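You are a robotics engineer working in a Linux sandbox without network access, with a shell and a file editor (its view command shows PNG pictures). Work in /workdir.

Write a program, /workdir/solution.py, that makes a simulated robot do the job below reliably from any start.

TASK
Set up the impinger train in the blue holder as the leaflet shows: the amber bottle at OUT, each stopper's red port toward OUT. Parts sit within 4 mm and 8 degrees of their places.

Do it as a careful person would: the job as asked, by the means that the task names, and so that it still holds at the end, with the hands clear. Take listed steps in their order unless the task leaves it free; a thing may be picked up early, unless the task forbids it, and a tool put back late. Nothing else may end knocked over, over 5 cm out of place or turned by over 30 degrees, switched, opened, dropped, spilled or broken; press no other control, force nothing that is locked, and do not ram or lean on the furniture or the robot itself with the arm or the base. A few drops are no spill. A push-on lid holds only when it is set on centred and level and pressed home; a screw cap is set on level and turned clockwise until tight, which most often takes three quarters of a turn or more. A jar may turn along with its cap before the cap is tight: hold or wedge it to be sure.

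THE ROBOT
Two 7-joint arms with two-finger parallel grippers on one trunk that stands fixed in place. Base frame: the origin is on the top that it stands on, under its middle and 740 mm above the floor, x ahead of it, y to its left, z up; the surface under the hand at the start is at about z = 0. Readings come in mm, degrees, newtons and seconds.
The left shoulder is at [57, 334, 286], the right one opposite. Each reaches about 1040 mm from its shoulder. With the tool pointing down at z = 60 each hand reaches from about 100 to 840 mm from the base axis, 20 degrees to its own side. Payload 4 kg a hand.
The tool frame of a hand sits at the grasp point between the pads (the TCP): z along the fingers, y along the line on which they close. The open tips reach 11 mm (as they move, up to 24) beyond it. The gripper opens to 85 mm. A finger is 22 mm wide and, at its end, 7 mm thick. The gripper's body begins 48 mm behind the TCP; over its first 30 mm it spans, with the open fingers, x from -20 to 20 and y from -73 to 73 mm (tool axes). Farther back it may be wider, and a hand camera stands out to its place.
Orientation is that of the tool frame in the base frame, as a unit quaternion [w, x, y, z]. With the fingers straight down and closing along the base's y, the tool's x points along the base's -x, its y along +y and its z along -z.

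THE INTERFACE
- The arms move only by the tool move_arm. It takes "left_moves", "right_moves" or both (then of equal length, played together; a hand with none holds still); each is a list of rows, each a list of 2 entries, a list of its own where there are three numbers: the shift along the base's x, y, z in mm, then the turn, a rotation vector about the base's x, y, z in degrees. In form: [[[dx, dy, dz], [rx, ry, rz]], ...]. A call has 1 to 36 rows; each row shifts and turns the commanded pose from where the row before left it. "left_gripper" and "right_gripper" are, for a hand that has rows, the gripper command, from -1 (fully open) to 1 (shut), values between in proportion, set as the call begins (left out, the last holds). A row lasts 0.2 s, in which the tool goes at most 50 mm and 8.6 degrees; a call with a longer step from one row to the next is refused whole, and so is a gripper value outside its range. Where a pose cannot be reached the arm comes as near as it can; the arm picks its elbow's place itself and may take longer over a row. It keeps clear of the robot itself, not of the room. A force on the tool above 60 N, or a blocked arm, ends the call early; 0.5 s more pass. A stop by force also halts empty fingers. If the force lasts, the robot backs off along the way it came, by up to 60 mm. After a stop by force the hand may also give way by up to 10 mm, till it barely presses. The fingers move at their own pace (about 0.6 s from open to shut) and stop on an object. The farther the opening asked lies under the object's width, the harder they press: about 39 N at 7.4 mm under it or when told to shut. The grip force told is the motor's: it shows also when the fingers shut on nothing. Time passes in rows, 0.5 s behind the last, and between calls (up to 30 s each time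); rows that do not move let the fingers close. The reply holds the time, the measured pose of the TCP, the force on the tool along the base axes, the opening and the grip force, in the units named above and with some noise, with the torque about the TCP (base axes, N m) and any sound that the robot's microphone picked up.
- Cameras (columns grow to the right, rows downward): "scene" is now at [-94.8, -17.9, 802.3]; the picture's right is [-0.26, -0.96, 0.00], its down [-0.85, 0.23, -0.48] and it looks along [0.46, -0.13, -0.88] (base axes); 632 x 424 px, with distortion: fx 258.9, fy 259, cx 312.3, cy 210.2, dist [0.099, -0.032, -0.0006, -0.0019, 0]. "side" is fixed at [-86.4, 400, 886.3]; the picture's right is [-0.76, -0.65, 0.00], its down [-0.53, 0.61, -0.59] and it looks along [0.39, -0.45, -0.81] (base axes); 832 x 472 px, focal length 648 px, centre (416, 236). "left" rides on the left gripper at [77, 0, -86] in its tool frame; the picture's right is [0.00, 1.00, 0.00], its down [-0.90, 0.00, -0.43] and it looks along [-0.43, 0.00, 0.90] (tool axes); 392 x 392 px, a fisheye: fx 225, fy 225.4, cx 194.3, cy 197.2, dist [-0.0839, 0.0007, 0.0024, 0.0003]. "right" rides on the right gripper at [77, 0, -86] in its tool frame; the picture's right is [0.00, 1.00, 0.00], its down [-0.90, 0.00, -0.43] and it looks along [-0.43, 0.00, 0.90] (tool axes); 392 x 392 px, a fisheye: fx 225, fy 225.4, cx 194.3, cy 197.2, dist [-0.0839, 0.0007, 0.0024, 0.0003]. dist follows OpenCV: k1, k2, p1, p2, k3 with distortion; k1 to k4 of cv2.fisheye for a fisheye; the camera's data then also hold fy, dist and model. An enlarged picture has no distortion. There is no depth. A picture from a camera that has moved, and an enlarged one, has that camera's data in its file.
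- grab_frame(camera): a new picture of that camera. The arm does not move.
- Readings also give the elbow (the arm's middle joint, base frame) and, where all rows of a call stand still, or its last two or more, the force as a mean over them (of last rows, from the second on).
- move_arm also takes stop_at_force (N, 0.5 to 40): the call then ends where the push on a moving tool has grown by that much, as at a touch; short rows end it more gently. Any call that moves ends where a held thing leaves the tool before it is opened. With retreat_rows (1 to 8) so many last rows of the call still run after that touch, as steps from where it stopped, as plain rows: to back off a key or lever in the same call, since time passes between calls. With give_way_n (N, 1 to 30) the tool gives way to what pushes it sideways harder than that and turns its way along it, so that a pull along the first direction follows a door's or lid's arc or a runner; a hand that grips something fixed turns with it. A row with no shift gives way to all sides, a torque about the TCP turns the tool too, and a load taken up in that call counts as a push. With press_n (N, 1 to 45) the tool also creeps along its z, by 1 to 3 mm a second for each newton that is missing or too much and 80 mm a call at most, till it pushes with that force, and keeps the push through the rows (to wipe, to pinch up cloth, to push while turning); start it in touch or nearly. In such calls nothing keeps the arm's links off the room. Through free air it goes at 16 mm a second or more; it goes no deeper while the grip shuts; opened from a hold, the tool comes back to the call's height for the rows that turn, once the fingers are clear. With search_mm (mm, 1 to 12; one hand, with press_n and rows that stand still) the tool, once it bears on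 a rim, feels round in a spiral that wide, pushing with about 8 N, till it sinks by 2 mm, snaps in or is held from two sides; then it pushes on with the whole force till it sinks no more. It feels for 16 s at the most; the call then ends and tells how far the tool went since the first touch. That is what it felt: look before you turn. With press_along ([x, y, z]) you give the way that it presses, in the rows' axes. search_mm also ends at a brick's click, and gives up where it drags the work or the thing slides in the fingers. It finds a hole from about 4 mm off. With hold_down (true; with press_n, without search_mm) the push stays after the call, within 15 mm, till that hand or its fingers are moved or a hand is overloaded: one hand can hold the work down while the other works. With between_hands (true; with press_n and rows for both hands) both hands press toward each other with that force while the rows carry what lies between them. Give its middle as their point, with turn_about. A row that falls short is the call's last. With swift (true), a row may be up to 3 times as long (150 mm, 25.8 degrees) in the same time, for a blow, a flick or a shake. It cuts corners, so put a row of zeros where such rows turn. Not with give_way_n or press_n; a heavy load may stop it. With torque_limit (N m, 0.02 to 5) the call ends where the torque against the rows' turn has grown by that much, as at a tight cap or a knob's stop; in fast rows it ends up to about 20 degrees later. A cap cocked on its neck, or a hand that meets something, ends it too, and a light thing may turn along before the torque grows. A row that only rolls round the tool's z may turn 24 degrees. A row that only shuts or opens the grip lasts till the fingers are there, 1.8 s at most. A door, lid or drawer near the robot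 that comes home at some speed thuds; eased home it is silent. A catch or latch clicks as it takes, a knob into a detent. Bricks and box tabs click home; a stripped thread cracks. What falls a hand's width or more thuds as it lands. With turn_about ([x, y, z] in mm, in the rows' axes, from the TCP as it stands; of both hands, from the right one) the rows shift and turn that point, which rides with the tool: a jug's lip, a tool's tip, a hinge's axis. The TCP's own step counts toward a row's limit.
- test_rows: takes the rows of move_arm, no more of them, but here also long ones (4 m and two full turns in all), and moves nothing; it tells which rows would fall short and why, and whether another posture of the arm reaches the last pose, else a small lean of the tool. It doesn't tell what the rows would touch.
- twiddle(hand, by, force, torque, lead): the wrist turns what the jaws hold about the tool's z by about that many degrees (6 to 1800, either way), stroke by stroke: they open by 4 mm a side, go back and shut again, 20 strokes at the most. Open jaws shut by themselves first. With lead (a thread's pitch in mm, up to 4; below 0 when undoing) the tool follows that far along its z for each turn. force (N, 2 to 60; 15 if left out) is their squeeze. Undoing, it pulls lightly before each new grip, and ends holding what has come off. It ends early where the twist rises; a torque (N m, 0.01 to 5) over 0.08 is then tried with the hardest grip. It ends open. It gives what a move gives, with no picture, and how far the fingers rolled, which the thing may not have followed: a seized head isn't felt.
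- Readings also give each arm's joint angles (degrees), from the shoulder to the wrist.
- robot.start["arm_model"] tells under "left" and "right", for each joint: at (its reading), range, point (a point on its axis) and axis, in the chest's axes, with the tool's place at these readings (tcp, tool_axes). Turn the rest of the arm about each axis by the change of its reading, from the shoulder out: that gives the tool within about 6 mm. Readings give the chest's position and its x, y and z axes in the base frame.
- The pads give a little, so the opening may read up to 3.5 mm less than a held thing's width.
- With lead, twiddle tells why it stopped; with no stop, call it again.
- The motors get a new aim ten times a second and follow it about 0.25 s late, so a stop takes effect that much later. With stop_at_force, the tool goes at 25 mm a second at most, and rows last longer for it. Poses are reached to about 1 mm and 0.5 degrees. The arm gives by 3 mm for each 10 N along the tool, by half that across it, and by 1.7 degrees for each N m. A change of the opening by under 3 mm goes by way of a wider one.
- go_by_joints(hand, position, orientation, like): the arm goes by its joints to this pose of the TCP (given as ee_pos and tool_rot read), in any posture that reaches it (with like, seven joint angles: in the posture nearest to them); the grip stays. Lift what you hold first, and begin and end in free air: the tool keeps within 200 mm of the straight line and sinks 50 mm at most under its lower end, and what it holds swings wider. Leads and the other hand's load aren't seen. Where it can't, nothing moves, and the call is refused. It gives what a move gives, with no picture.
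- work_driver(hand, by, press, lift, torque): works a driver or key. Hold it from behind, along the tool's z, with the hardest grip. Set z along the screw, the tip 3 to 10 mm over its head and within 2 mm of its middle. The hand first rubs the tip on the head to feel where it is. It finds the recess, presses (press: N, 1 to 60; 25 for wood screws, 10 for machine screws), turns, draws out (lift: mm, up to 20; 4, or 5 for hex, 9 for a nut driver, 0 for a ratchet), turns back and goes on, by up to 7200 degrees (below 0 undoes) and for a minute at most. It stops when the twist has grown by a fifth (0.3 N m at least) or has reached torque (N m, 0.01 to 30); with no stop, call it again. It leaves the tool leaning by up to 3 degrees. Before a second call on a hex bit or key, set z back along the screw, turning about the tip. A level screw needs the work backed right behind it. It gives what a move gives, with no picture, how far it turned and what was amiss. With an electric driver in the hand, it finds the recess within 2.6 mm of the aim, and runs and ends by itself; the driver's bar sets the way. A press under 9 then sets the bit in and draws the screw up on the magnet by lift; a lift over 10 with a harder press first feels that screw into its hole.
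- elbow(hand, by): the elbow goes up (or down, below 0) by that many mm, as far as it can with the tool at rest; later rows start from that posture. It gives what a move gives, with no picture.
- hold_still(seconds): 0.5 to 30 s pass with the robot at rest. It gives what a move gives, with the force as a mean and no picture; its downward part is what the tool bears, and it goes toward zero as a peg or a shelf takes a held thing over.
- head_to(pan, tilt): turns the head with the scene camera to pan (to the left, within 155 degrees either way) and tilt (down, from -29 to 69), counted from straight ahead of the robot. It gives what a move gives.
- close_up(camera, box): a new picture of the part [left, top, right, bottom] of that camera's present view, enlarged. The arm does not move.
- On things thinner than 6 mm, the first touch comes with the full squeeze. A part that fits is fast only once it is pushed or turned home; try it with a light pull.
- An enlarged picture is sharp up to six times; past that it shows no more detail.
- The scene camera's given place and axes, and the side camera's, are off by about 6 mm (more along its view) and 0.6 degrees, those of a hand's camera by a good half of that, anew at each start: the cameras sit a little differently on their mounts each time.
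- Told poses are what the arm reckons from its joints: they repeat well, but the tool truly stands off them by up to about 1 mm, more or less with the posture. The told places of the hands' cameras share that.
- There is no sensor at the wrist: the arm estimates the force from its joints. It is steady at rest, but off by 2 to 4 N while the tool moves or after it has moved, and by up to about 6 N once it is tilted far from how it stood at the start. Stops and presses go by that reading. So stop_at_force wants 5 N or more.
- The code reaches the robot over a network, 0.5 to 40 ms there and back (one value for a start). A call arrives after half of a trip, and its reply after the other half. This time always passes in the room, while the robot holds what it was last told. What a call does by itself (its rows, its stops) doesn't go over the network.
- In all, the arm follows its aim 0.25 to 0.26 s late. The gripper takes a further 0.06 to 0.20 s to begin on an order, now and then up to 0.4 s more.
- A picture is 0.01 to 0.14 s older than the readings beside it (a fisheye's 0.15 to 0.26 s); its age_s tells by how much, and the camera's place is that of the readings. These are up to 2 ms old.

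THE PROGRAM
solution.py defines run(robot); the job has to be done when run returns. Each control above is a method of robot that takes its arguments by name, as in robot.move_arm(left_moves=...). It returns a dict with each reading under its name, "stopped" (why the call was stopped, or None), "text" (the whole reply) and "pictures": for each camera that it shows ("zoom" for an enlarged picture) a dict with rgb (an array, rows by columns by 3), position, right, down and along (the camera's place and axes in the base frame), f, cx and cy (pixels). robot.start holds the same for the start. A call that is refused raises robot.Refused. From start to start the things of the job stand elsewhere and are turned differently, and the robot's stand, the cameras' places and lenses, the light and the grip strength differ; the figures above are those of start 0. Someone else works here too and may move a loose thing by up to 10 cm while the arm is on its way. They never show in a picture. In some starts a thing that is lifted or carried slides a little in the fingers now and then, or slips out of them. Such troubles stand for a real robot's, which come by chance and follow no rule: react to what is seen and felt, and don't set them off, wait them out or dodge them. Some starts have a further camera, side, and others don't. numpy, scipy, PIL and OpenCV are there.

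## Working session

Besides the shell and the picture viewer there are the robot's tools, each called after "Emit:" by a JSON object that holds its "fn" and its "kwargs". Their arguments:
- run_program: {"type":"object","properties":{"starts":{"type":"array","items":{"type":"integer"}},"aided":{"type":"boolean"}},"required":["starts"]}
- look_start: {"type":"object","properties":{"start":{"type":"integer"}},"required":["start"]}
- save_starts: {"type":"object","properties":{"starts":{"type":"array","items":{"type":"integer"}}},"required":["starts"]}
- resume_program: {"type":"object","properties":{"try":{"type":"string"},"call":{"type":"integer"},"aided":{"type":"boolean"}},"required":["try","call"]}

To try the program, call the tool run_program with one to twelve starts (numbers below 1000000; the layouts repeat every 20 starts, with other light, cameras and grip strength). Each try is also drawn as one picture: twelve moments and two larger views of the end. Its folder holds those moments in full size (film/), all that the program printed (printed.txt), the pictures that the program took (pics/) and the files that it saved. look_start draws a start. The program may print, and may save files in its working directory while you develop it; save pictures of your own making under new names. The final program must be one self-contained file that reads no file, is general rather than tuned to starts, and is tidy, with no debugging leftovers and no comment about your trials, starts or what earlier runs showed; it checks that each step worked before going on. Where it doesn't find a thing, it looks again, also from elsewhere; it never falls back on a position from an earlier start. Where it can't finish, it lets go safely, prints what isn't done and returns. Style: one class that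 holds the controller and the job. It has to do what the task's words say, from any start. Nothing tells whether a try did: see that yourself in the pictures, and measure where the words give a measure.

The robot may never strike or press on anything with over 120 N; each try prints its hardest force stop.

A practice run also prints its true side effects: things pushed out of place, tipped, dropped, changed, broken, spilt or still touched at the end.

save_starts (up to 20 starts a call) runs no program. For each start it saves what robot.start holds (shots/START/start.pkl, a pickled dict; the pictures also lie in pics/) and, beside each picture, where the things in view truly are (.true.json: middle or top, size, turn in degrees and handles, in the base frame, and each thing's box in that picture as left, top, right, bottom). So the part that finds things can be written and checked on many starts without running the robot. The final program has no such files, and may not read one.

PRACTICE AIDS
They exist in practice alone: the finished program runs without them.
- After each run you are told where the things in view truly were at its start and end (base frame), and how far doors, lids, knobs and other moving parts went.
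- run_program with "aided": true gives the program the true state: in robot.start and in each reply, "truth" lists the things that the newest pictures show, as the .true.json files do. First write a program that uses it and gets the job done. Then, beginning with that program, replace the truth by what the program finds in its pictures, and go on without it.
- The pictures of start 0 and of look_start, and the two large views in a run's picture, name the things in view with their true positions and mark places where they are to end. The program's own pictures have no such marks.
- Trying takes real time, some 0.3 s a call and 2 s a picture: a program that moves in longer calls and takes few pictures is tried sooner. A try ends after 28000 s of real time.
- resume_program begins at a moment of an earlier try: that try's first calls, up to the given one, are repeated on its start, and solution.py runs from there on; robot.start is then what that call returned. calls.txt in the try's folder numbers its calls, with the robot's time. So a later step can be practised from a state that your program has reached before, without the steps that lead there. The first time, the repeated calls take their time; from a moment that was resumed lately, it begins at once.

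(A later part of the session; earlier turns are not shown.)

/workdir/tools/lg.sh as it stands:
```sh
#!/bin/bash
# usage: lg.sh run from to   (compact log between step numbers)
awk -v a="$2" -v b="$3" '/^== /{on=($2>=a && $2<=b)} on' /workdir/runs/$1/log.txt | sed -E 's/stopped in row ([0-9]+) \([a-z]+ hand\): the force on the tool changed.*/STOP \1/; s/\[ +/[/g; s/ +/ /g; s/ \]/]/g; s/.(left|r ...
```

Emit:
{"fn": "run_program", "kwargs": {"starts": [1,3,4,5,8,10,13,14,15,16,18,19], "aided": true}}

```text
start 1: the program ran to its end; ended at 753 s after 353 calls; force stops 0; side effects: trn bend is still touched; picture: runs/009_start1/film.png
truly, at the start (base frame, mm): clear impinger bottle middle [175.0, -175.0, 50.0], turned -65.0 degrees; impinger stopper middle [393.0, -168.0, 20.0], turned 156.0 degrees; dip tube middle [285.0, 60.0, 64.0], turned 90.0 degrees; clear impinger bottle middle [68.0, -101.0, 50.0], turned -32.0 degrees; impinger stopper middle [511.0, -73.0, 20.0], turned -113.0 degrees; dip tube middle [325.0, 60.0, 64.0], turned 90.0 degrees; clear impinger bottle middle [264.0, -99.0, 50.0], turned -91.0 degrees; impinger stopper middle [159.0, -542.0, 20.0], turned -91.0 degrees; dip tube middle [365.0, 60.0, 64.0], turned 90.0 degrees; amber impinger bottle middle [212.0, -11.0, 50.0], turned -13.0 degrees; impinger stopper middle [360.0, -771.0, 20.0], turned 2.0 degrees; dip tube middle [405.0, 60.0, 64.0], turned 90.0 degrees; glass bend middle [146.0, -650.0, 20.0], turned -12.0 degrees; glass bend middle [410.0, -248.0, 20.0], turned 77.0 degrees; glass bend middle [203.0, -697.0, 20.0], turned -101.0 degrees; inlet filter middle [267.0, -354.0, 23.0], turned 110.0 degrees
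truly, at the end (base frame, mm): clear impinger bottle middle [315.0, -218.0, 56.0], turned 40.0 degrees; impinger stopper middle [315.0, -218.0, 114.0], turned -93.0 degrees; dip tube middle [315.0, -209.0, 76.0], turned 165.0 degrees; clear impinger bottle middle [315.0, -341.0, 56.0], turned 119.0 degrees; impinger stopper middle [315.0, -279.0, 114.0], turned -91.0 degrees; dip tube middle [316.0, -332.0, 76.0], turned 160.0 degrees; clear impinger bottle middle [315.0, -279.0, 56.0], turned 9.0 degrees; impinger stopper middle [316.0, -403.0, 114.0], turned -91.0 degrees; dip tube middle [315.0, -271.0, 76.0], turned 164.0 degrees; amber impinger bottle middle [315.0, -403.0, 56.0], turned -88.0 degrees; impinger stopper middle [316.0, -341.0, 114.0], turned -91.0 degrees; dip tube middle [316.0, -395.0, 76.0], turned 157.0 degrees; glass bend middle [315.0, -249.0, 142.0], turned -88.0 degrees; glass bend middle [315.0, -309.0, 142.0], turned 91.0 degrees; glass bend middle [203.0, -697.0, 312.0], turned -101.0 degrees; inlet filter middle [267.0, -354.0, 23.0], turned 110.0 degrees
[11] the dip tube left the fingers
[12] the glass bend slid in the fingers
[14] it found no way there; nothing moved
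[14] it found no way there; nothing moved
[14] it found no way there; nothing moved
[14] it found no way there; nothing moved
[14] it found no way there; nothing moved
[14] it found no way there; nothing moved
[14] it found no way there; nothing moved
[14] it found no way there; nothing moved
[14] it found no way there; nothing moved
[14] it found no way there; nothing moved
[14] it found no way there; nothing moved
[14] it found no way there; nothing moved
[14] it found no way there; nothing moved
[14] it found no way there; nothing moved
[14] it found no way there; nothing moved
[14] it found no way there; nothing moved
[14] it found no way there; nothing moved
[14] not done: glass bend, inlet filter, hose barb

start 3: the program ran to its end; ended at 1338 s after 709 calls; force stops 0; side effects: none; picture: runs/009_start3/film.png
truly, at the start (base frame, mm): clear impinger bottle middle [157.0, -355.0, 50.0], turned 135.0 degrees; impinger stopper middle [444.0, -279.0, 20.0], turned -175.0 degrees; dip tube middle [285.0, -40.0, 64.0], turned 90.0 degrees; clear impinger bottle middle [241.0, -97.0, 50.0], turned -123.0 degrees; impinger stopper middle [438.0, -171.0, 20.0], turned -42.0 degrees; dip tube middle [325.0, -40.0, 64.0], turned 90.0 degrees; clear impinger bottle middle [382.0, -260.0, 50.0], turned 179.0 degrees; impinger stopper middle [341.0, -727.0, 20.0], turned -133.0 degrees; dip tube middle [365.0, -40.0, 64.0], turned 90.0 degrees; amber impinger bottle middle [371.0, -188.0, 50.0], turned 100.0 degrees; impinger stopper middle [471.0, -844.0, 20.0], turned -125.0 degrees; dip tube middle [405.0, -40.0, 64.0], turned 90.0 degrees; glass bend middle [125.0, -573.0, 20.0], turned 13.0 degrees; glass bend middle [413.0, -545.0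, 20.0], turned -125.0 degrees; glass bend middle [399.0, -820.0, 20.0], turned 73.0 degrees; inlet filter middle [93.0, -811.0, 23.0], turned 168.0 degrees
truly, at the end (base frame, mm): clear impinger bottle middle [315.0, -441.0, 56.0], turned 75.0 degrees; impinger stopper middle [316.0, -318.0, 114.0], turned -91.0 degrees; dip tube middle [317.0, -310.0, 76.0], turned 17.0 degrees; clear impinger bottle middle [315.0, -317.0, 56.0], turned 149.0 degrees; impinger stopper middle [316.0, -380.0, 114.0], turned -91.0 degrees; dip tube middle [316.0, -372.0, 76.0], turned -178.0 degrees; clear impinger bottle middle [315.0, -379.0, 56.0], turned 30.0 degrees; impinger stopper middle [316.0, -441.0, 114.0], turned -91.0 degrees; dip tube middle [316.0, -433.0, 76.0], turned -179.0 degrees; amber impinger bottle middle [316.0, -503.0, 56.0], turned 145.0 degrees; impinger stopper middle [316.0, -503.0, 114.0], turned -90.0 degrees; dip tube middle [316.0, -495.0, 76.0], turned -179.0 degrees; glass bend middle [316.0, -471.0, 142.0], turned 91.0 degrees; glass bend middle [316.0, -348.0, 142.0], turned 89.0 degrees; glass bend middle [316.0, -410.0, 142.0], turned 90.0 degrees; inlet filter middle [317.0, -310.0, 145.0], turned -102.0 degrees
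[0] the clear bottle slid in the fingers
[5] the stopper slid in the fingers
[16] the hose barb slid in the fingers
[36] the hose barb does not show in its place
[36] going over the train again
[16] the arm was stopped: stopped in row 10 (right hand): the arm
[16] the arm was stopped: stopped in row 8 (left hand): the arm w
[16] no hose barb is in sight
[16] no hose barb is in sight
[16] no hose barb is in sight
[16] no hose barb is in sight
[16] no hose barb is in sight
[16] no hose barb is in sight
[16] no hose barb is in sight
[16] not done: hose barb

start 4: the program ran to its end; ended at 825 s after 366 calls; force stops 0; side effects: none; picture: runs/009_start4/film.png
truly, at the start (base frame, mm): clear impinger bottle middle [239.0, 185.0, 50.0], turned 97.0 degrees; impinger stopper middle [368.0, 254.0, 20.0], turned -65.0 degrees; dip tube middle [285.0, 460.0, 64.0], turned 90.0 degrees; clear impinger bottle middle [152.0, 348.0, 50.0], turned 149.0 degrees; impinger stopper middle [447.0, 351.0, 20.0], turned 56.0 degrees; dip tube middle [325.0, 460.0, 64.0], turned 90.0 degrees; clear impinger bottle middle [443.0, 141.0, 50.0], turned 74.0 degrees; impinger stopper middle [306.0, -273.0, 20.0], turned 0.0 degrees; dip tube middle [365.0, 460.0, 64.0], turned 90.0 degrees; amber impinger bottle middle [270.0, 319.0, 50.0], turned -63.0 degrees; impinger stopper middle [354.0, -217.0, 20.0], turned 100.0 degrees; dip tube middle [405.0, 460.0, 64.0], turned 90.0 degrees; glass bend middle [136.0, 127.0, 20.0], turned -81.0 degrees; glass bend middle [112.0, -74.0, 20.0], turned 6.0 degrees; glass bend middle [129.0, -195.0, 20.0], turned 177.0 degrees; inlet filter middle [471.0, 35.0, 23.0], turned 118.0 degrees
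truly, at the end (base frame, mm): clear impinger bottle middle [315.0, 121.0, 56.0], turned 67.0 degrees; impinger stopper middle [316.0, 121.0, 114.0], turned -92.0 degrees; dip tube middle [315.0, 5.0, 76.0], turned -180.0 degrees; clear impinger bottle middle [315.0, 59.0, 56.0], turned 60.0 degrees; impinger stopper middle [316.0, 183.0, 114.0], turned -90.0 degrees; dip tube middle [316.0, 129.0, 76.0], turned -163.0 degrees; clear impinger bottle middle [315.0, 183.0, 56.0], turned 180.0 degrees; impinger stopper middle [316.0, 58.0, 114.0], turned -90.0 degrees; dip tube middle [317.0, 192.0, 76.0], turned 1.0 degrees; amber impinger bottle middle [315.0, -3.0, 56.0], turned -63.0 degrees; impinger stopper middle [315.0, -4.0, 114.0], turned -88.0 degrees; dip tube middle [316.0, 67.0, 76.0], turned 0.0 degrees; glass bend middle [316.0, 91.0, 142.0], turned 90.0 degrees; glass bend middle [316.0, 27.0, 142.0], turned -90.0 degrees; glass bend middle [316.0, 152.0, 142.0], turned -91.0 degrees; inlet filter middle [317.0, 192.0, 145.0], turned -137.0 degrees
[36] the train is set up

start 5: the program ran to its end; ended at 749 s after 316 calls; force stops 0; side effects: none; picture: runs/009_start5/film.png
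truly, at the start (base frame, mm): clear impinger bottle middle [82.0, -82.0, 50.0], turned -20.0 degrees; impinger stopper middle [340.0, -13.0, 20.0], turned 2.0 degrees; dip tube middle [285.0, 160.0, 64.0], turned 90.0 degrees; clear impinger bottle middle [191.0, 104.0, 50.0], turned 7.0 degrees; impinger stopper middle [419.0, 13.0, 20.0], turned -4.0 degrees; dip tube middle [325.0, 160.0, 64.0], turned 90.0 degrees; clear impinger bottle middle [205.0, -33.0, 50.0], turned -2.0 degrees; impinger stopper middle [117.0, -440.0, 20.0], turned 38.0 degrees; dip tube middle [365.0, 160.0, 64.0], turned 90.0 degrees; amber impinger bottle middle [283.0, 73.0, 50.0], turned -67.0 degrees; impinger stopper middle [476.0, -539.0, 20.0], turned 83.0 degrees; dip tube middle [405.0, 160.0, 64.0], turned 90.0 degrees; glass bend middle [121.0, -626.0, 20.0], turned -119.0 degrees; glass bend middle [158.0, -351.0, 20.0], turned -11.0 degrees; glass bend middle [253.0, -270.0, 5.0], turned 160.0 degrees; inlet filter middle [238.0, -152.0, 23.0], turned -77.0 degrees
truly, at the end (base frame, mm): clear impinger bottle middle [316.0, -241.0, 56.0], turned -50.0 degrees; impinger stopper middle [316.0, -117.0, 114.0], turned -89.0 degrees; dip tube middle [315.0, -109.0, 76.0], turned -178.0 degrees; clear impinger bottle middle [315.0, -179.0, 56.0], turned -8.0 degrees; impinger stopper middle [316.0, -179.0, 114.0], turned -92.0 degrees; dip tube middle [316.0, -171.0, 76.0], turned 1.0 degrees; clear impinger bottle middle [315.0, -117.0, 56.0], turned -47.0 degrees; impinger stopper middle [315.0, -303.0, 114.0], turned -91.0 degrees; dip tube middle [316.0, -233.0, 76.0], turned 162.0 degrees; amber impinger bottle middle [315.0, -303.0, 56.0], turned 38.0 degrees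; impinger stopper middle [316.0, -241.0, 114.0], turned -91.0 degrees; dip tube middle [315.0, -294.0, 76.0], turned 163.0 degrees; glass bend middle [316.0, -149.0, 142.0], turned -90.0 degrees; glass bend middle [315.0, -210.0, 142.0], turned 90.0 degrees; glass bend middle [212.0, 0.0, 5.0], turned -21.0 degrees; inlet filter middle [238.0, -152.0, 23.0], turned -77.0 degrees
[14] the glass bend slid in the fingers
bda p: min(self.plan(p, slot).cost, 500) + self.doubt(p)), slot)
                                                     ~~~~~~~~~^^^^^^^^^
  File "solution.py", line 1594, in plan
    way = super().plan(part, slot, later); import sys
  File "solution.py", line 1264, in plan
    for way, slack in zip(ways, posture(hand, tools)[1]) if slack > 0]
                                ~~~~~~~^^^^^^^^^^^^^
  File "solution.py", line 533, in posture
    x, z = poses[..., :3, 0], poses[..., :3, 2]
           ~~~~~^^^^^^^^^^^^
IndexError: too many indices for array: array is 1-dimensional, but 2 were indexed

start 8: the program ran to its end; ended at 975 s after 470 calls; force stops 0; side effects: none; picture: runs/009_start8/film.png
truly, at the start (base frame, mm): clear impinger bottle middle [186.0, 49.0, 50.0], turned 56.0 degrees; impinger stopper middle [310.0, 227.0, 20.0], turned 57.0 degrees; dip tube middle [235.0, 410.0, 64.0], turned 90.0 degrees; clear impinger bottle middle [163.0, 323.0, 50.0], turned 77.0 degrees; impinger stopper middle [478.0, 343.0, 20.0], turned -173.0 degrees; dip tube middle [275.0, 410.0, 64.0], turned 90.0 degrees; clear impinger bottle middle [213.0, 224.0, 50.0], turned -13.0 degrees; impinger stopper middle [302.0, -316.0, 20.0], turned -159.0 degrees; dip tube middle [315.0, 410.0, 64.0], turned 90.0 degrees; amber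 impinger bottle middle [230.0, 321.0, 50.0], turned -103.0 degrees; impinger stopper middle [221.0, -400.0, 20.0], turned 149.0 degrees; dip tube middle [355.0, 410.0, 64.0], turned 90.0 degrees; glass bend middle [116.0, -43.0, 20.0], turned -42.0 degrees; glass bend middle [192.0, -341.0, 20.0], turned 176.0 degrees; glass bend middle [385.0, -41.0, 20.0], turned -38.0 degrees; inlet filter middle [183.0, -271.0, 23.0], turned 18.0 degrees
truly, at the end (base frame, mm): clear impinger bottle middle [265.0, 133.0, 56.0], turned 176.0 degrees; impinger stopper middle [265.0, 132.0, 114.0], turned -90.0 degrees; dip tube middle [265.0, -45.0, 76.0], turned -23.0 degrees; clear impinger bottle middle [265.0, 9.0, 56.0], turned 1.0 degrees; impinger stopper middle [265.0, -53.0, 114.0], turned -91.0 degrees; dip tube middle [266.0, 17.0, 76.0], turned -2.0 degrees; clear impinger bottle middle [265.0, 71.0, 56.0], turned 98.0 degrees; impinger stopper middle [265.0, 71.0, 114.0], turned -88.0 degrees; dip tube middle [265.0, 79.0, 76.0], turned -23.0 degrees; amber impinger bottle middle [265.0, -54.0, 56.0], turned -13.0 degrees; impinger stopper middle [266.0, 8.0, 114.0], turned -90.0 degrees; dip tube middle [265.0, 141.0, 76.0], turned -1.0 degrees; glass bend middle [266.0, 39.0, 142.0], turned -89.0 degrees; glass bend middle [266.0, -22.0, 142.0], turned 89.0 degrees; glass bend middle [265.0, 101.0, 142.0], turned -90.0 degrees; inlet filter middle [264.0, 141.0, 145.0], turned -87.0 degrees
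[4] the stopper left the fingers
[13] the glass bend slid in the fingers
[16] the arm was stopped: stopped in row 7 (right hand): the arm 
[16] the arm was stopped: stopped in row 8 (right hand): the arm 
[16] the arm was stopped: stopped in row 7 (right hand): the arm 
[16] the arm was stopped: stopped in row 8 (right hand): the arm 
[16] no hose barb is in sight
[16] no hose barb is in sight
[16] no hose barb is in sight
[16] no hose barb is in sight
[16] no hose barb is in sight
[16] no hose barb is in sight
[16] no hose barb is in sight
[16] no hose barb is in sight
[16] not done: hose barb

start 10: the program ran to its end; ended at 785 s after 359 calls; force stops 0; side effects: none; picture: runs/009_start10/film.png
truly, at the start (base frame, mm): clear impinger bottle middle [115.0, -15.0, 50.0], turned -28.0 degrees; impinger stopper middle [447.0, 89.0, 20.0], turned -1.0 degrees; dip tube middle [285.0, 260.0, 64.0], turned 90.0 degrees; clear impinger bottle middle [211.0, 172.0, 50.0], turned 106.0 degrees; impinger stopper middle [572.0, 156.0, 20.0], turned -52.0 degrees; dip tube middle [325.0, 260.0, 64.0], turned 90.0 degrees; clear impinger bottle middle [430.0, -19.0, 50.0], turned 39.0 degrees; impinger stopper middle [179.0, -453.0, 20.0], turned -14.0 degrees; dip tube middle [365.0, 260.0, 64.0], turned 90.0 degrees; amber impinger bottle middle [250.0, 68.0, 50.0], turned 88.0 degrees; impinger stopper middle [302.0, -513.0, 20.0], turned -164.0 degrees; dip tube middle [405.0, 260.0, 64.0], turned 90.0 degrees; glass bend middle [441.0, -252.0, 20.0], turned 47.0 degrees; glass bend middle [431.0, -393.0, 20.0], turned 130.0 degrees; glass bend middle [451.0, -117.0, 20.0], turned 46.0 degrees; inlet filter middle [384.0, -93.0,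 23.0], turned -91.0 degrees
truly, at the end (base frame, mm): clear impinger bottle middle [315.0, -141.0, 56.0], turned -87.0 degrees; impinger stopper middle [315.0, -18.0, 114.0], turned -88.0 degrees; dip tube middle [315.0, -195.0, 76.0], turned 64.0 degrees; clear impinger bottle middle [315.0, -79.0, 56.0], turned -134.0 degrees; impinger stopper middle [315.0, -79.0, 114.0], turned -90.0 degrees; dip tube middle [315.0, -70.0, 76.0], turned 1.0 degrees; clear impinger bottle middle [315.0, -17.0, 56.0], turned 158.0 degrees; impinger stopper middle [315.0, -203.0, 114.0], turned -90.0 degrees; dip tube middle [315.0, -9.0, 76.0], turned 1.0 degrees; amber impinger bottle middle [315.0, -203.0, 56.0], turned -167.0 degrees; impinger stopper middle [316.0, -142.0, 114.0], turned -88.0 degrees; dip tube middle [316.0, -133.0, 76.0], turned 1.0 degrees; glass bend middle [316.0, -109.0, 142.0], turned 91.0 degrees; glass bend middle [315.0, -48.0, 142.0], turned 89.0 degrees; glass bend middle [316.0, -173.0, 142.0], turned -92.0 degrees; inlet filter middle [316.0, -9.0, 145.0], turned -151.0 degrees
[36] the train is set up

start 13: the program ran to its end; ended at 1032 s after 486 calls; force stops 0; side effects: none; picture: runs/009_start13/film.png
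truly, at the start (base frame, mm): clear impinger bottle middle [188.0, 92.0, 50.0], turned -92.0 degrees; impinger stopper middle [469.0, 82.0, 20.0], turned 145.0 degrees; dip tube middle [285.0, 260.0, 64.0], turned 90.0 degrees; clear impinger bottle middle [383.0, 146.0, 50.0], turned 112.0 degrees; impinger stopper middle [527.0, 216.0, 20.0], turned -166.0 degrees; dip tube middle [325.0, 260.0, 64.0], turned 90.0 degrees; clear impinger bottle middle [413.0, -25.0, 50.0], turned 97.0 degrees; impinger stopper middle [171.0, -219.0, 20.0], turned -140.0 degrees; dip tube middle [365.0, 260.0, 64.0], turned 90.0 degrees; amber impinger bottle middle [252.0, 164.0, 50.0], turned 164.0 degrees; impinger stopper middle [300.0, -505.0, 20.0], turned -86.0 degrees; dip tube middle [405.0, 260.0, 64.0], turned 90.0 degrees; glass bend middle [389.0, -199.0, 20.0], turned 121.0 degrees; glass bend middle [385.0, 43.0, 20.0], turned -170.0 degrees; glass bend middle [370.0, -99.0, 20.0], turned 131.0 degrees; inlet filter middle [271.0, -134.0, 23.0], turned -145.0 degrees
truly, at the end (base frame, mm): clear impinger bottle middle [315.0, -141.0, 56.0], turned 28.0 degrees; impinger stopper middle [316.0, -17.0, 114.0], turned -90.0 degrees; dip tube middle [316.0, -133.0, 76.0], turned 0.0 degrees; clear impinger bottle middle [315.0, -17.0, 56.0], turned -142.0 degrees; impinger stopper middle [316.0, -79.0, 114.0], turned -91.0 degrees; dip tube middle [316.0, -71.0, 76.0], turned 0.0 degrees; clear impinger bottle middle [315.0, -79.0, 56.0], turned -142.0 degrees; impinger stopper middle [316.0, -141.0, 114.0], turned -89.0 degrees; dip tube middle [316.0, -9.0, 76.0], turned 0.0 degrees; amber impinger bottle middle [316.0, -203.0, 56.0], turned 165.0 degrees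; impinger stopper middle [316.0, -203.0, 114.0], turned -90.0 degrees; dip tube middle [317.0, -194.0, 76.0], turned 1.0 degrees; glass bend middle [316.0, -109.0, 142.0], turned 90.0 degrees; glass bend middle [316.0, -48.0, 142.0], turned 90.0 degrees; glass bend middle [316.0, -171.0, 142.0], turned 91.0 degrees; inlet filter middle [316.0, -10.0, 145.0], turned -41.0 degrees
[5] the stopper slid in the fingers
[12] the glass bend slid in the fingers
[15] the arm was stopped: stopped in row 8 (left hand): the arm w
[36] the train is set up

start 14: the program ran to its end; ended at 950 s after 427 calls; force stops 0; side effects: none; picture: runs/009_start14/film.png
truly, at the start (base frame, mm): clear impinger bottle middle [133.0, -75.0, 50.0], turned -112.0 degrees; impinger stopper middle [343.0, -21.0, 20.0], turned 55.0 degrees; dip tube middle [235.0, 310.0, 64.0], turned 90.0 degrees; clear impinger bottle middle [123.0, 149.0, 50.0], turned 37.0 degrees; impinger stopper middle [431.0, 131.0, 20.0], turned -140.0 degrees; dip tube middle [275.0, 310.0, 64.0], turned 90.0 degrees; clear impinger bottle middle [296.0, 84.0, 50.0], turned -167.0 degrees; impinger stopper middle [226.0, -493.0, 20.0], turned -134.0 degrees; dip tube middle [315.0, 310.0, 64.0], turned 90.0 degrees; amber impinger bottle middle [289.0, 211.0, 50.0], turned -125.0 degrees; impinger stopper middle [310.0, -488.0, 20.0], turned -166.0 degrees; dip tube middle [355.0, 310.0, 64.0], turned 90.0 degrees; glass bend middle [68.0, -108.0, 20.0], turned -101.0 degrees; glass bend middle [177.0, -380.0, 20.0], turned 82.0 degrees; glass bend middle [314.0, -421.0, 20.0], turned 9.0 degrees; inlet filter middle [327.0, -182.0, 23.0], turned -43.0 degrees
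truly, at the end (base frame, mm): clear impinger bottle middle [265.0, -29.0, 56.0], turned 129.0 degrees; impinger stopper middle [264.0, -30.0, 114.0], turned -88.0 degrees; dip tube middle [265.0, -145.0, 76.0], turned -4.0 degrees; clear impinger bottle middle [265.0, -91.0, 56.0], turned 158.0 degrees; impinger stopper middle [265.0, 33.0, 114.0], turned -89.0 degrees; dip tube middle [265.0, -82.0, 76.0], turned -3.0 degrees; clear impinger bottle middle [265.0, 33.0, 56.0], turned -46.0 degrees; impinger stopper middle [265.0, -153.0, 114.0], turned -93.0 degrees; dip tube middle [265.0, -21.0, 76.0], turned 0.0 degrees; amber impinger bottle middle [265.0, -153.0, 56.0], turned 146.0 degrees; impinger stopper middle [265.0, -91.0, 114.0], turned -89.0 degrees; dip tube middle [265.0, 41.0, 76.0], turned 1.0 degrees; glass bend middle [265.0, -61.0, 142.0], turned -89.0 degrees; glass bend middle [265.0, -122.0, 142.0], turned 89.0 degrees; glass bend middle [265.0, 2.0, 142.0], turned -91.0 degrees; inlet filter middle [266.0, 41.0, 145.0], turned 47.0 degrees
[14] the glass bend slid in the fingers
[16] the hose barb is not where it was
[16] the hose barb is not where it was
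[16] the hose barb is not where it was
[16] the hose barb is not where it was
[16] the hose barb is not where it was
[16] the hose barb is not where it was
[16] the hose barb slid in the fingers
[16] the hose barb slid in the fingers
[16] the hose barb slid in the fingers
[16] the hose barb does not go in
[16] the hose barb does not go in
[36] the train is set up

start 15: the program ran to its end; ended at 879 s after 375 calls; force stops 0; side effects: none; picture: runs/009_start15/film.png
truly, at the start (base frame, mm): clear impinger bottle middle [217.0, 88.0, 50.0], turned -111.0 degrees; impinger stopper middle [371.0, 119.0, 20.0], turned 170.0 degrees; dip tube middle [285.0, 360.0, 64.0], turned 90.0 degrees; clear impinger bottle middle [47.0, 207.0, 50.0], turned 3.0 degrees; impinger stopper middle [512.0, 144.0, 20.0], turned 10.0 degrees; dip tube middle [325.0, 360.0, 64.0], turned 90.0 degrees; clear impinger bottle middle [364.0, 201.0, 50.0], turned 16.0 degrees; impinger stopper middle [207.0, -432.0, 20.0], turned 8.0 degrees; dip tube middle [365.0, 360.0, 64.0], turned 90.0 degrees; amber impinger bottle middle [264.0, 304.0, 50.0], turned -85.0 degrees; impinger stopper middle [274.0, -356.0, 20.0], turned 36.0 degrees; dip tube middle [405.0, 360.0, 64.0], turned 90.0 degrees; glass bend middle [441.0, -382.0, 20.0], turned 90.0 degrees; glass bend middle [385.0, 44.0, 20.0], turned -156.0 degrees; glass bend middle [157.0, -333.0, 20.0], turned 95.0 degrees; inlet filter middle [252.0, -150.0, 23.0], turned -147.0 degrees
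truly, at the end (base frame, mm): clear impinger bottle middle [315.0, 21.0, 56.0], turned -20.0 degrees; impinger stopper middle [315.0, 21.0, 114.0], turned -89.0 degrees; dip tube middle [316.0, -95.0, 76.0], turned 0.0 degrees; clear impinger bottle middle [315.0, -41.0, 56.0], turned 63.0 degrees; impinger stopper middle [315.0, 83.0, 114.0], turned -90.0 degrees; dip tube middle [316.0, -33.0, 76.0], turned 1.0 degrees; clear impinger bottle middle [316.0, 83.0, 56.0], turned 76.0 degrees; impinger stopper middle [316.0, -103.0, 114.0], turned -90.0 degrees; dip tube middle [315.0, 91.0, 76.0], turned -1.0 degrees; amber impinger bottle middle [315.0, -103.0, 56.0], turned 127.0 degrees; impinger stopper middle [316.0, -42.0, 114.0], turned -91.0 degrees; dip tube middle [315.0, 30.0, 76.0], turned 26.0 degrees; glass bend middle [316.0, -10.0, 142.0], turned 90.0 degrees; glass bend middle [315.0, 53.0, 142.0], turned 90.0 degrees; glass bend middle [316.0, -72.0, 142.0], turned 91.0 degrees; inlet filter middle [316.0, 91.0, 145.0], turned -42.0 degrees
[36] the train is set up

start 16: the program ran to its end; ended at 1011 s after 462 calls; force stops 1, the hardest at 60 N; side effects: none; picture: runs/009_start16/film.png
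truly, at the start (base frame, mm): clear impinger bottle middle [140.0, -20.0, 50.0], turned 166.0 degrees; impinger stopper middle [506.0, 103.0, 20.0], turned 56.0 degrees; dip tube middle [285.0, 260.0, 64.0], turned 90.0 degrees; clear impinger bottle middle [143.0, 140.0, 50.0], turned 96.0 degrees; impinger stopper middle [598.0, 116.0, 20.0], turned -58.0 degrees; dip tube middle [325.0, 260.0, 64.0], turned 90.0 degrees; clear impinger bottle middle [399.0, 10.0, 50.0], turned -88.0 degrees; impinger stopper middle [200.0, -253.0, 20.0], turned 81.0 degrees; dip tube middle [365.0, 260.0, 64.0], turned 90.0 degrees; amber impinger bottle middle [281.0, 139.0, 50.0], turned -3.0 degrees; impinger stopper middle [413.0, -223.0, 20.0], turned -44.0 degrees; dip tube middle [405.0, 260.0, 64.0], turned 90.0 degrees; glass bend middle [243.0, -186.0, 20.0], turned 39.0 degrees; glass bend middle [437.0, -108.0, 20.0], turned -16.0 degrees; glass bend middle [340.0, -458.0, 20.0], turned -167.0 degrees; inlet filter middle [386.0, -166.0, 23.0], turned -159.0 degrees
truly, at the end (base frame, mm): clear impinger bottle middle [315.0, -141.0, 56.0], turned 91.0 degrees; impinger stopper middle [316.0, -17.0, 114.0], turned -91.0 degrees; dip tube middle [315.0, -195.0, 76.0], turned 178.0 degrees; clear impinger bottle middle [315.0, -79.0, 56.0], turned -142.0 degrees; impinger stopper middle [316.0, -79.0, 114.0], turned -88.0 degrees; dip tube middle [316.0, -132.0, 76.0], turned 0.0 degrees; clear impinger bottle middle [316.0, -17.0, 56.0], turned 46.0 degrees; impinger stopper middle [315.0, -204.0, 114.0], turned -89.0 degrees; dip tube middle [316.0, -9.0, 76.0], turned 0.0 degrees; amber impinger bottle middle [315.0, -203.0, 56.0], turned 98.0 degrees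; impinger stopper middle [316.0, -141.0, 114.0], turned -90.0 degrees; dip tube middle [316.0, -70.0, 76.0], turned 1.0 degrees; glass bend middle [315.0, -171.0, 142.0], turned 89.0 degrees; glass bend middle [316.0, -110.0, 142.0], turned -90.0 degrees; glass bend middle [316.0, -47.0, 142.0], turned 91.0 degrees; inlet filter middle [316.0, -9.0, 145.0], turned 157.0 degrees
[3] the amber bottle does not go in
[3] the amber bottle slid in the fingers
[12] the glass bend slid in the fingers
[14] the glass bend slid in the fingers
[16] the hose barb slid in the fingers
[16] the hose barb does not show in its place
[16] the arm was stopped: stopped in row 7 (right hand): the forc
[36] the train is set up

start 18: the program ran to its end; ended at 944 s after 445 calls; force stops 2, the hardest at 62 N; side effects: none; picture: runs/009_start18/film.png
truly, at the start (base frame, mm): clear impinger bottle middle [98.0, -44.0, 50.0], turned -20.0 degrees; impinger stopper middle [401.0, 35.0, 20.0], turned -89.0 degrees; dip tube middle [235.0, 310.0, 64.0], turned 90.0 degrees; clear impinger bottle middle [100.0, 131.0, 50.0], turned 13.0 degrees; impinger stopper middle [418.0, 273.0, 20.0], turned 46.0 degrees; dip tube middle [275.0, 310.0, 64.0], turned 90.0 degrees; clear impinger bottle middle [336.0, 90.0, 50.0], turned -162.0 degrees; impinger stopper middle [25.0, -249.0, 20.0], turned -74.0 degrees; dip tube middle [315.0, 310.0, 64.0], turned 90.0 degrees; amber impinger bottle middle [338.0, 195.0, 50.0], turned -61.0 degrees; impinger stopper middle [272.0, -407.0, 20.0], turned -4.0 degrees; dip tube middle [355.0, 310.0, 64.0], turned 90.0 degrees; glass bend middle [414.0, -82.0, 20.0], turned -38.0 degrees; glass bend middle [301.0, -526.0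, 20.0], turned -53.0 degrees; glass bend middle [366.0, -154.0, 20.0], turned -137.0 degrees; inlet filter middle [309.0, -40.0, 23.0], turned -82.0 degrees
truly, at the end (base frame, mm): clear impinger bottle middle [265.0, -91.0, 56.0], turned -31.0 degrees; impinger stopper middle [266.0, 33.0, 114.0], turned -87.0 degrees; dip tube middle [265.0, -144.0, 76.0], turned 0.0 degrees; clear impinger bottle middle [265.0, -29.0, 56.0], turned 134.0 degrees; impinger stopper middle [265.0, -29.0, 114.0], turned -89.0 degrees; dip tube middle [266.0, -82.0, 76.0], turned 1.0 degrees; clear impinger bottle middle [265.0, 33.0, 56.0], turned -43.0 degrees; impinger stopper middle [265.0, -153.0, 114.0], turned -90.0 degrees; dip tube middle [266.0, -20.0, 76.0], turned 0.0 degrees; amber impinger bottle middle [265.0, -153.0, 56.0], turned 29.0 degrees; impinger stopper middle [266.0, -91.0, 114.0], turned -89.0 degrees; dip tube middle [265.0, 41.0, 76.0], turned 1.0 degrees; glass bend middle [265.0, -122.0, 142.0], turned -92.0 degrees; glass bend middle [266.0, -60.0, 142.0], turned -89.0 degrees; glass bend middle [266.0, 3.0, 142.0], turned 89.0 degrees; inlet filter middle [309.0, -40.0, 23.0], turned -82.0 degrees
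[7] the arm was stopped: stopped in row 4 (right hand): the forc
[15] the fingers cannot get at the inlet filter
[15] the arm fell short
[15] the arm was stopped: stopped in row 5 (right hand): the forc
[15] the inlet filter is not where it was
[15] the inlet filter is not where it was
[15] the arm fell short
[15] the inlet filter is not where it was
[15] no inlet filter is in sight
[15] no inlet filter is in sight
[15] no inlet filter is in sight
[15] no inlet filter is in sight
[15] no inlet filter is in sight
[15] not done: inlet filter, hose barb

start 19: the program ran to its end; ended at 918 s after 411 calls; force stops 0; side effects: none; picture: runs/009_start19/film.png
truly, at the start (base frame, mm): clear impinger bottle middle [117.0, -3.0, 50.0], turned -88.0 degrees; impinger stopper middle [433.0, -55.0, 20.0], turned -116.0 degrees; dip tube middle [285.0, 360.0, 64.0], turned 90.0 degrees; clear impinger bottle middle [125.0, 174.0, 50.0], turned -134.0 degrees; impinger stopper middle [455.0, 244.0, 20.0], turned 130.0 degrees; dip tube middle [325.0, 360.0, 64.0], turned 90.0 degrees; clear impinger bottle middle [409.0, 148.0, 50.0], turned -168.0 degrees; impinger stopper middle [160.0, -321.0, 20.0], turned 77.0 degrees; dip tube middle [365.0, 360.0, 64.0], turned 90.0 degrees; amber impinger bottle middle [282.0, 178.0, 50.0], turned 147.0 degrees; impinger stopper middle [199.0, -255.0, 20.0], turned -164.0 degrees; dip tube middle [405.0, 360.0, 64.0], turned 90.0 degrees; glass bend middle [380.0, -330.0, 20.0], turned 7.0 degrees; glass bend middle [363.0, -109.0, 20.0], turned 72.0 degrees; glass bend middle [483.0, -389.0, 20.0], turned -132.0 degrees; inlet filter middle [414.0, -179.0, 11.0], turned 90.0 degrees
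truly, at the end (base frame, mm): clear impinger bottle middle [316.0, -41.0, 56.0], turned -163.0 degrees; impinger stopper middle [316.0, 83.0, 114.0], turned -90.0 degrees; dip tube middle [315.0, -94.0, 76.0], turned -1.0 degrees; clear impinger bottle middle [315.0, 21.0, 56.0], turned -15.0 degrees; impinger stopper middle [316.0, 21.0, 114.0], turned -92.0 degrees; dip tube middle [316.0, -32.0, 76.0], turned 4.0 degrees; clear impinger bottle middle [315.0, 83.0, 56.0], turned -64.0 degrees; impinger stopper middle [315.0, -102.0, 114.0], turned -91.0 degrees; dip tube middle [316.0, 92.0, 76.0], turned 0.0 degrees; amber impinger bottle middle [315.0, -103.0, 56.0], turned -92.0 degrees; impinger stopper middle [316.0, -41.0, 114.0], turned -90.0 degrees; dip tube middle [316.0, 29.0, 76.0], turned 1.0 degrees; glass bend middle [316.0, 51.0, 142.0], turned -89.0 degrees; glass bend middle [316.0, -71.0, 142.0], turned 89.0 degrees; glass bend middle [316.0, -11.0, 142.0], turned -89.0 degrees; inlet filter middle [317.0, 92.0, 145.0], turned 62.0 degrees
[15] the fingers cannot get at the inlet filter
[15] the inlet filter slid in the fingers
[15] the inlet filter slid in the fingers
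[36] the train is set up
```

```bash
cd /workdir && ls runs/009_start4/film | head -20; for s in 3 4 10 13 14 15 16 19; do echo "-- $s"; tools/lg.sh 009_start$s 36 36 | grep -v "^ *[0-9]* t" | head -4| cut -c1-170; done; for s in 1 3 4 5 8 10 13 14 15 16 18 19; do tail -1 runs/009_start$s/log.txt; done
```

```text
00_0s.png
01_29s.png
02_70s.png
03_97s.png
04_137s.png
05_184s.png
06_260s.png
07_329s.png
08_410s.png
09_521s.png
10_720s.png
11_825s.png
-- 3
== 36 inspect hose barb try 3 real 1559 cpu 114
 fit #388 shows_seated hose barb s 0.32 d [0.5 -3.3 0] r [0 0 0.2] c [314.9 -514.5 145] yaw 92.4 tilt 0.0
 fit #390 shows_seated hose barb s 0.30 d [-2.4 -2.1 0] r [0 0 -2.1] c [312 -513.3 145] yaw 90.1 tilt 0.0
 !! the hose barb does not show in its place
-- 4
== 36 inspect hose barb try 1 real 1492 cpu 118
 fit #365 shows_seated hose barb s 0.58 d [0.7 -0.5 0] r [0 0 0] c [314.1 -10.9 145] yaw 88.7 tilt 0.0
 !! the train is set up
END real 1497 cpu 118
-- 10
== 36 inspect hose barb try 1 real 1497 cpu 113
 fit #358 shows_seated hose barb s 0.66 d [0.2 0.6 0] r [0 0 0.3] c [314.6 -210.7 145] yaw 89.8 tilt 0.0
 !! the train is set up
END real 1501 cpu 113
-- 13
== 36 inspect hose barb try 1 real 1815 cpu 152
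 fit #485 shows_seated hose barb s 0.63 d [0 0.1 0] r [0 0 0.1] c [315.8 -212.9 145] yaw 88.6 tilt 0.0
 !! the train is set up
END real 1819 cpu 152
-- 14
== 36 inspect hose barb try 12 real 1764 cpu 134
 fit #426 shows_seated hose barb s 0.58 d [-0.6 -0.6 0] r [0 0 0.3] c [262.5 -163.1 145] yaw 151.5 tilt 0.0
 !! the train is set up
END real 1768 cpu 135
-- 15
== 36 inspect hose barb try 1 real 1533 cpu 121
 fit #374 shows_seated hose barb s 0.62 d [0 0.7 0] r [0 0 0] c [315.2 -112 145] yaw -90.9 tilt 0.0
 !! the train is set up
END real 1536 cpu 121
-- 16
== 36 inspect hose barb try 5 real 1796 cpu 136
 fit #461 shows_seated hose barb s 0.64 d [-0.9 -0.8 0] r [0 0 -0.1] c [314.1 -213.1 145] yaw 90.3 tilt 0.0
 !! the train is set up
END real 1800 cpu 136
-- 19
== 36 inspect hose barb try 1 real 1616 cpu 132
 fit #410 shows_seated hose barb s 0.57 d [-0.3 -0.2 0] r [0 0 -0.3] c [314.5 -112.3 145] yaw 29.5 tilt 0.0
 !! the train is set up
END real 1621 cpu 132
END real 1448 cpu 114
END real 2128 cpu 126
END real 1497 cpu 118
END real 1409 cpu 118
END real 1658 cpu 120
END real 1501 cpu 113
END real 1819 cpu 152
END real 1768 cpu 135
END real 1536 cpu 121
END real 1800 cpu 136
END real 1614 cpu 123
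END real 1621 cpu 132
```

```bash
cd /workdir && tools/lg.sh 009_start1 14 14 | cut -c1-250 | head -24; echo; tools/lg.sh 009_start1 40 60 | cut -c1-200 | head; echo; tools/lg.sh 009_start5 54 54 | cut -c1-200 | head -50;  tools/lg.sh 009_start5 14 14 | cut -c1-200 | head -50
```

```text
== 14 fill glass bend try 1 real 1383 cpu 109
311 t720 r 24 [-114.6 -407.3 41.1] {g-0.41} -> [198.2 -717.2 249.8] F [-2.1 0.8 -1.4] w 60.0 0.0 
 note #312 glass(204,-697):75
 take glass bend [203.9 -696.5 0] right cost 31 lean 0/0 w 12
313 t727 r 31 [5.7 20.7 -162.3] {g0.39} -> [204.6 -695.6 87.7] F [-1.6 -0.7 0.4] w 26.0 0.0 
 fit #314 grip glass bend s 0.69 d [-0.4 -0.8 0] r [0 0 0.4] c [203.5 -697.3 20] err [0.5 -0.3 0] yaw 79.1/-101.0 tilt 0.0/0
315 t730 r 13 [-0.6 -1 -40.1] {saf9} -> [204.3 -697.1 47.7] F [-2.3 0.4 0.3] w 26.0 0.1 
 fit #316 grip glass bend s 0.71 d [0 0.2 0] r [0 0 0.1] c [203.5 -697.1 20] err [0.5 -0.1 0] yaw 79.2/-101.0 tilt 0.0/0
317 t732 r 4 [0 0 0] {g0.93} -> [204.3 -697.1 47.8] F [-2.4 -0.1 -0.2] w 12.0 20.7 
318 t734 r 6 [0 0 40] -> [204.2 -696.5 87.9] F [-1.6 -0.4 -0.9] w 12.0 20.2 
319 t736 r 12 [0 0 252.3] -> [203.9 -696.8 339.9] F [-1.4 0.5 -0.6] w 12.0 20.5 
320 go_by_joints REFUSED it found no way there; nothing moved
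 !! it found no way there; nothing moved
321 t737 r 1 [0 0 0] -> [203.9 -696.6 339.8] F [-2 0.3 -1.6] w 12.0 20.3 
== 14 fill glass bend try 2 real 1412 cpu 109
322 go_by_joints REFUSED it found no way there; nothing moved
 !! it found no way there; nothing moved
323 t738 r 1 [0 0 0] -> [203.9 -696.6 339.8] F [-1.8 0.4 -1.3] w 12.0 20.1 
== 14 fill glass bend try 3 real 1414 cpu 109
324 go_by_joints REFUSED it found no way there; nothing moved
 !! it found no way there; nothing moved
325 t739 r 1 [0 0 0] -> [203.9 -696.6 339.8] F [-1.6 0.3 -1.7] w 12.0 21.1 
== 14 fill glass bend try 4 real 1415 cpu 109
326 go_by_joints REFUSED it found no way there; nothing moved

== 47 move_aside stopper try 0 real 344 cpu 53
 room? stopper [393.6 -168.1 0] later True right cost 48
 room? stopper [393.6 -168.1 0] later False right cost 48
== 47 move_aside stopper try 0 real 345 cpu 53
 room? stopper [393.6 -168.1 0] later True right cost 48
 room? stopper [393.6 -168.1 0] later False right cost 48
== 47 move_aside stopper try 0 real 346 cpu 53
 room? stopper [393.6 -168.1 0] later True right cost 48
 room? stopper [393.6 -168.1 0] later False right cost 48
== 54 move_aside glass bend try 0 real 347 cpu 54

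== 54 move_aside glass bend try 0 real 324 cpu 47
 room? glass bend [245.5 -289.3 3.4] later True left cost 941
 room? glass bend [245.5 -289.3 3.4] later False left cost 936
== 54 move_aside glass bend try 0 real 324 cpu 47
 room? glass bend [245.5 -289.3 3.4] later True left cost 941
 room? glass bend [245.5 -289.3 3.4] later False left cost 936
== 54 move_aside glass bend try 0 real 324 cpu 47
 room? glass bend [245.5 -289.3 3.4] later True left cost 941
 room? glass bend [245.5 -289.3 3.4] later False left cost 936
== 14 fill glass bend try 1 real 1326 cpu 110
297 t704 r 16 [-16 -434.9 218.8] -> [299.6 -619.9 419.9] F [-0.6 -0.7 0.9] w 20.8 0.2 
298 t710 l 29 [-24.4 -883.6 -180.9] {g-0.41} -> [276 -263.7 239.2] F [0.6 0.7 -0.4] w 60.8 0.0 
 note #299 inlet(237,-151):73 glass_L(246,-287):68
 take glass bend [246.1 -287.1 3.4] left cost 941 lean 10/85 w 12
300 t713 l 7 [-26.6 11.7 -173.8] {g0.39} -> [250.1 -251.6 66.2] F [0.4 1.8 0.1] w 25.6 0.0 
 fit #301 grip glass bend s 0.56 d [1.6 0 0] r [0 0 -0.2] c [254.6 -268.4 5] err [1.6 1.6 0] yaw 159.5/160.0 tilt 85.5/85
302 t717 l 13 [7.7 -2.8 -39.6] {saf9} -> [257.5 -254.1 25.8] F [-1.2 0.4 0] w 25.6 0.1 
 fit #303 grip glass bend s 0.57 d [-0.8 -0.4 0] r [0 0 -0.2] c [253.7 -268.7 5] err [0.7 1.3 0] yaw 159.3/160.0 tilt 85.5/85
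304 t718 l 2 [-0.9 -0.4 0.1] {saf9} -> [256.8 -255.1 26] F [-0.8 1.2 -0.7] w 25.6 0.1 
305 t719 l 4 [0 0 0] {g0.93} -> [256.8 -255.1 25.9] F [-0.8 0.4 0] w 12.4 31.4 
306 t721 l 6 [0 0 40] -> [256.5 -255.1 66] F [0.5 -0.5 -1] w 12.4 31.7 
 set down [159.1 64.9 3.4] up [0.2 -1 0.1]
307 t730 l 36 [-90.1 286.6 55.6] -> [166 32.1 121.5] F [0.6 0.3 -0.1] w 12.4 31.9 
308 t732 l 5 [0 0 -65.8] -> [166.2 32.4 55.8] F [-0.4 0.8 1.1] w 12.4 31.8 
 fit #309 check_grip glass bend s 0.51 d [0.9 -1.5 -0.1] r [0.7 -2 -0.5] c [161 47.4 34.7] err [-1 1.4 -0.3] yaw 9.0/10.0 tilt 84.8/85
 fit #309 check_grip* glass bend s 0.59 d [6.5 -1 -6.6] r [1.4 -2.8 -0.5] c [155.5 46 28.1] err [-6.5 0 -6.9] yaw 9.0/10.0 tilt 84.0/85
 !! the glass bend slid in the fingers
310 t736 l 12 [0 0 130] -> [166.1 32 185.8] F [0.2 -0.4 -2.4] w 12.4 32.0 
== 14 fill glass bend try 2 real 1388 cpu 115
 set down [211.6 23.3 3.4] up [-0.4 -0.9 0.1]
311 t739 l 7 [39.4 -44.7 -123.1] -> [205.5 -13.2 62] F [-0.8 0.7 1.6] w 12.4 32.1 
 fit #312 check_grip glass bend s 0.61 d [0.7 0.1 0] r [0.1 0 0.1] c [203.7 4.3 34.3] err [-6.3 3.3 -7.7] yaw -20.4/-20.0 tilt 85.5/87
 fit #312 check_grip* glass bend s 0.62 d [-1.6 0 2] r [-1 1 -0.1] c [205.8 3.6 36.7] err [-4.2 2.6 -5.3] yaw -20.6/-20.0 tilt 86.6/87
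313 t743 l 9 [0.8 -0.1 -25.8] {saf9} -> [206.7 -12.6 36.7] F [0.7 0.1 2.2] w 12.4 32.0 
314 t746 l 12 [0 0 -12] {saf6} -> [206.6 -13.4 26.1] F [0 -0.8 4.2] w 12.4 31.8 
315 t747 l 3 [0 0 0] {g0.52} -> [206.9 -12.8 25.3] F [-0.1 0.5 4.4] w 20.0 0.1 
316 t749 l 7 [4.1 -3.1 39.7] -> [210.6 -16.5 64.1] F [1.5 0.6 -0.9] w 20.0 0.1 
== 14 fill glass bend try 3 real 1409 cpu 118
Traceback (most recent call last):
 File "solution.py", line 1619, in run
 try: super().run()
 ~~~~~~~~~~~^^
 File "solution.py", line 1519, in run
 while not self.held and self.build():
 ~~~~~~~~~~^^
 File "solution.py", line 1502, in build
 self.attempt(self.fill, slot)
 ~~~~~~~~~~~~^^^^^^^^^^^^^^^^^
 File "solution.py", line 1610, in attempt
 try: return super().attempt(traced, *a)
 ~~~~~~~~~~~~~~~^^^^^^^^^^^^
 File "solution.py", line 1473, in attempt
 step(*arguments)
 ~~~~^^^^^^^^^^^^
 File "solution.py", line 1608, in traced
 try: step(*a)
 ~~~~^^^^
 File "solution.py", line 1442, in fill
 self.pick_up(self.seek(slot), slot)
```

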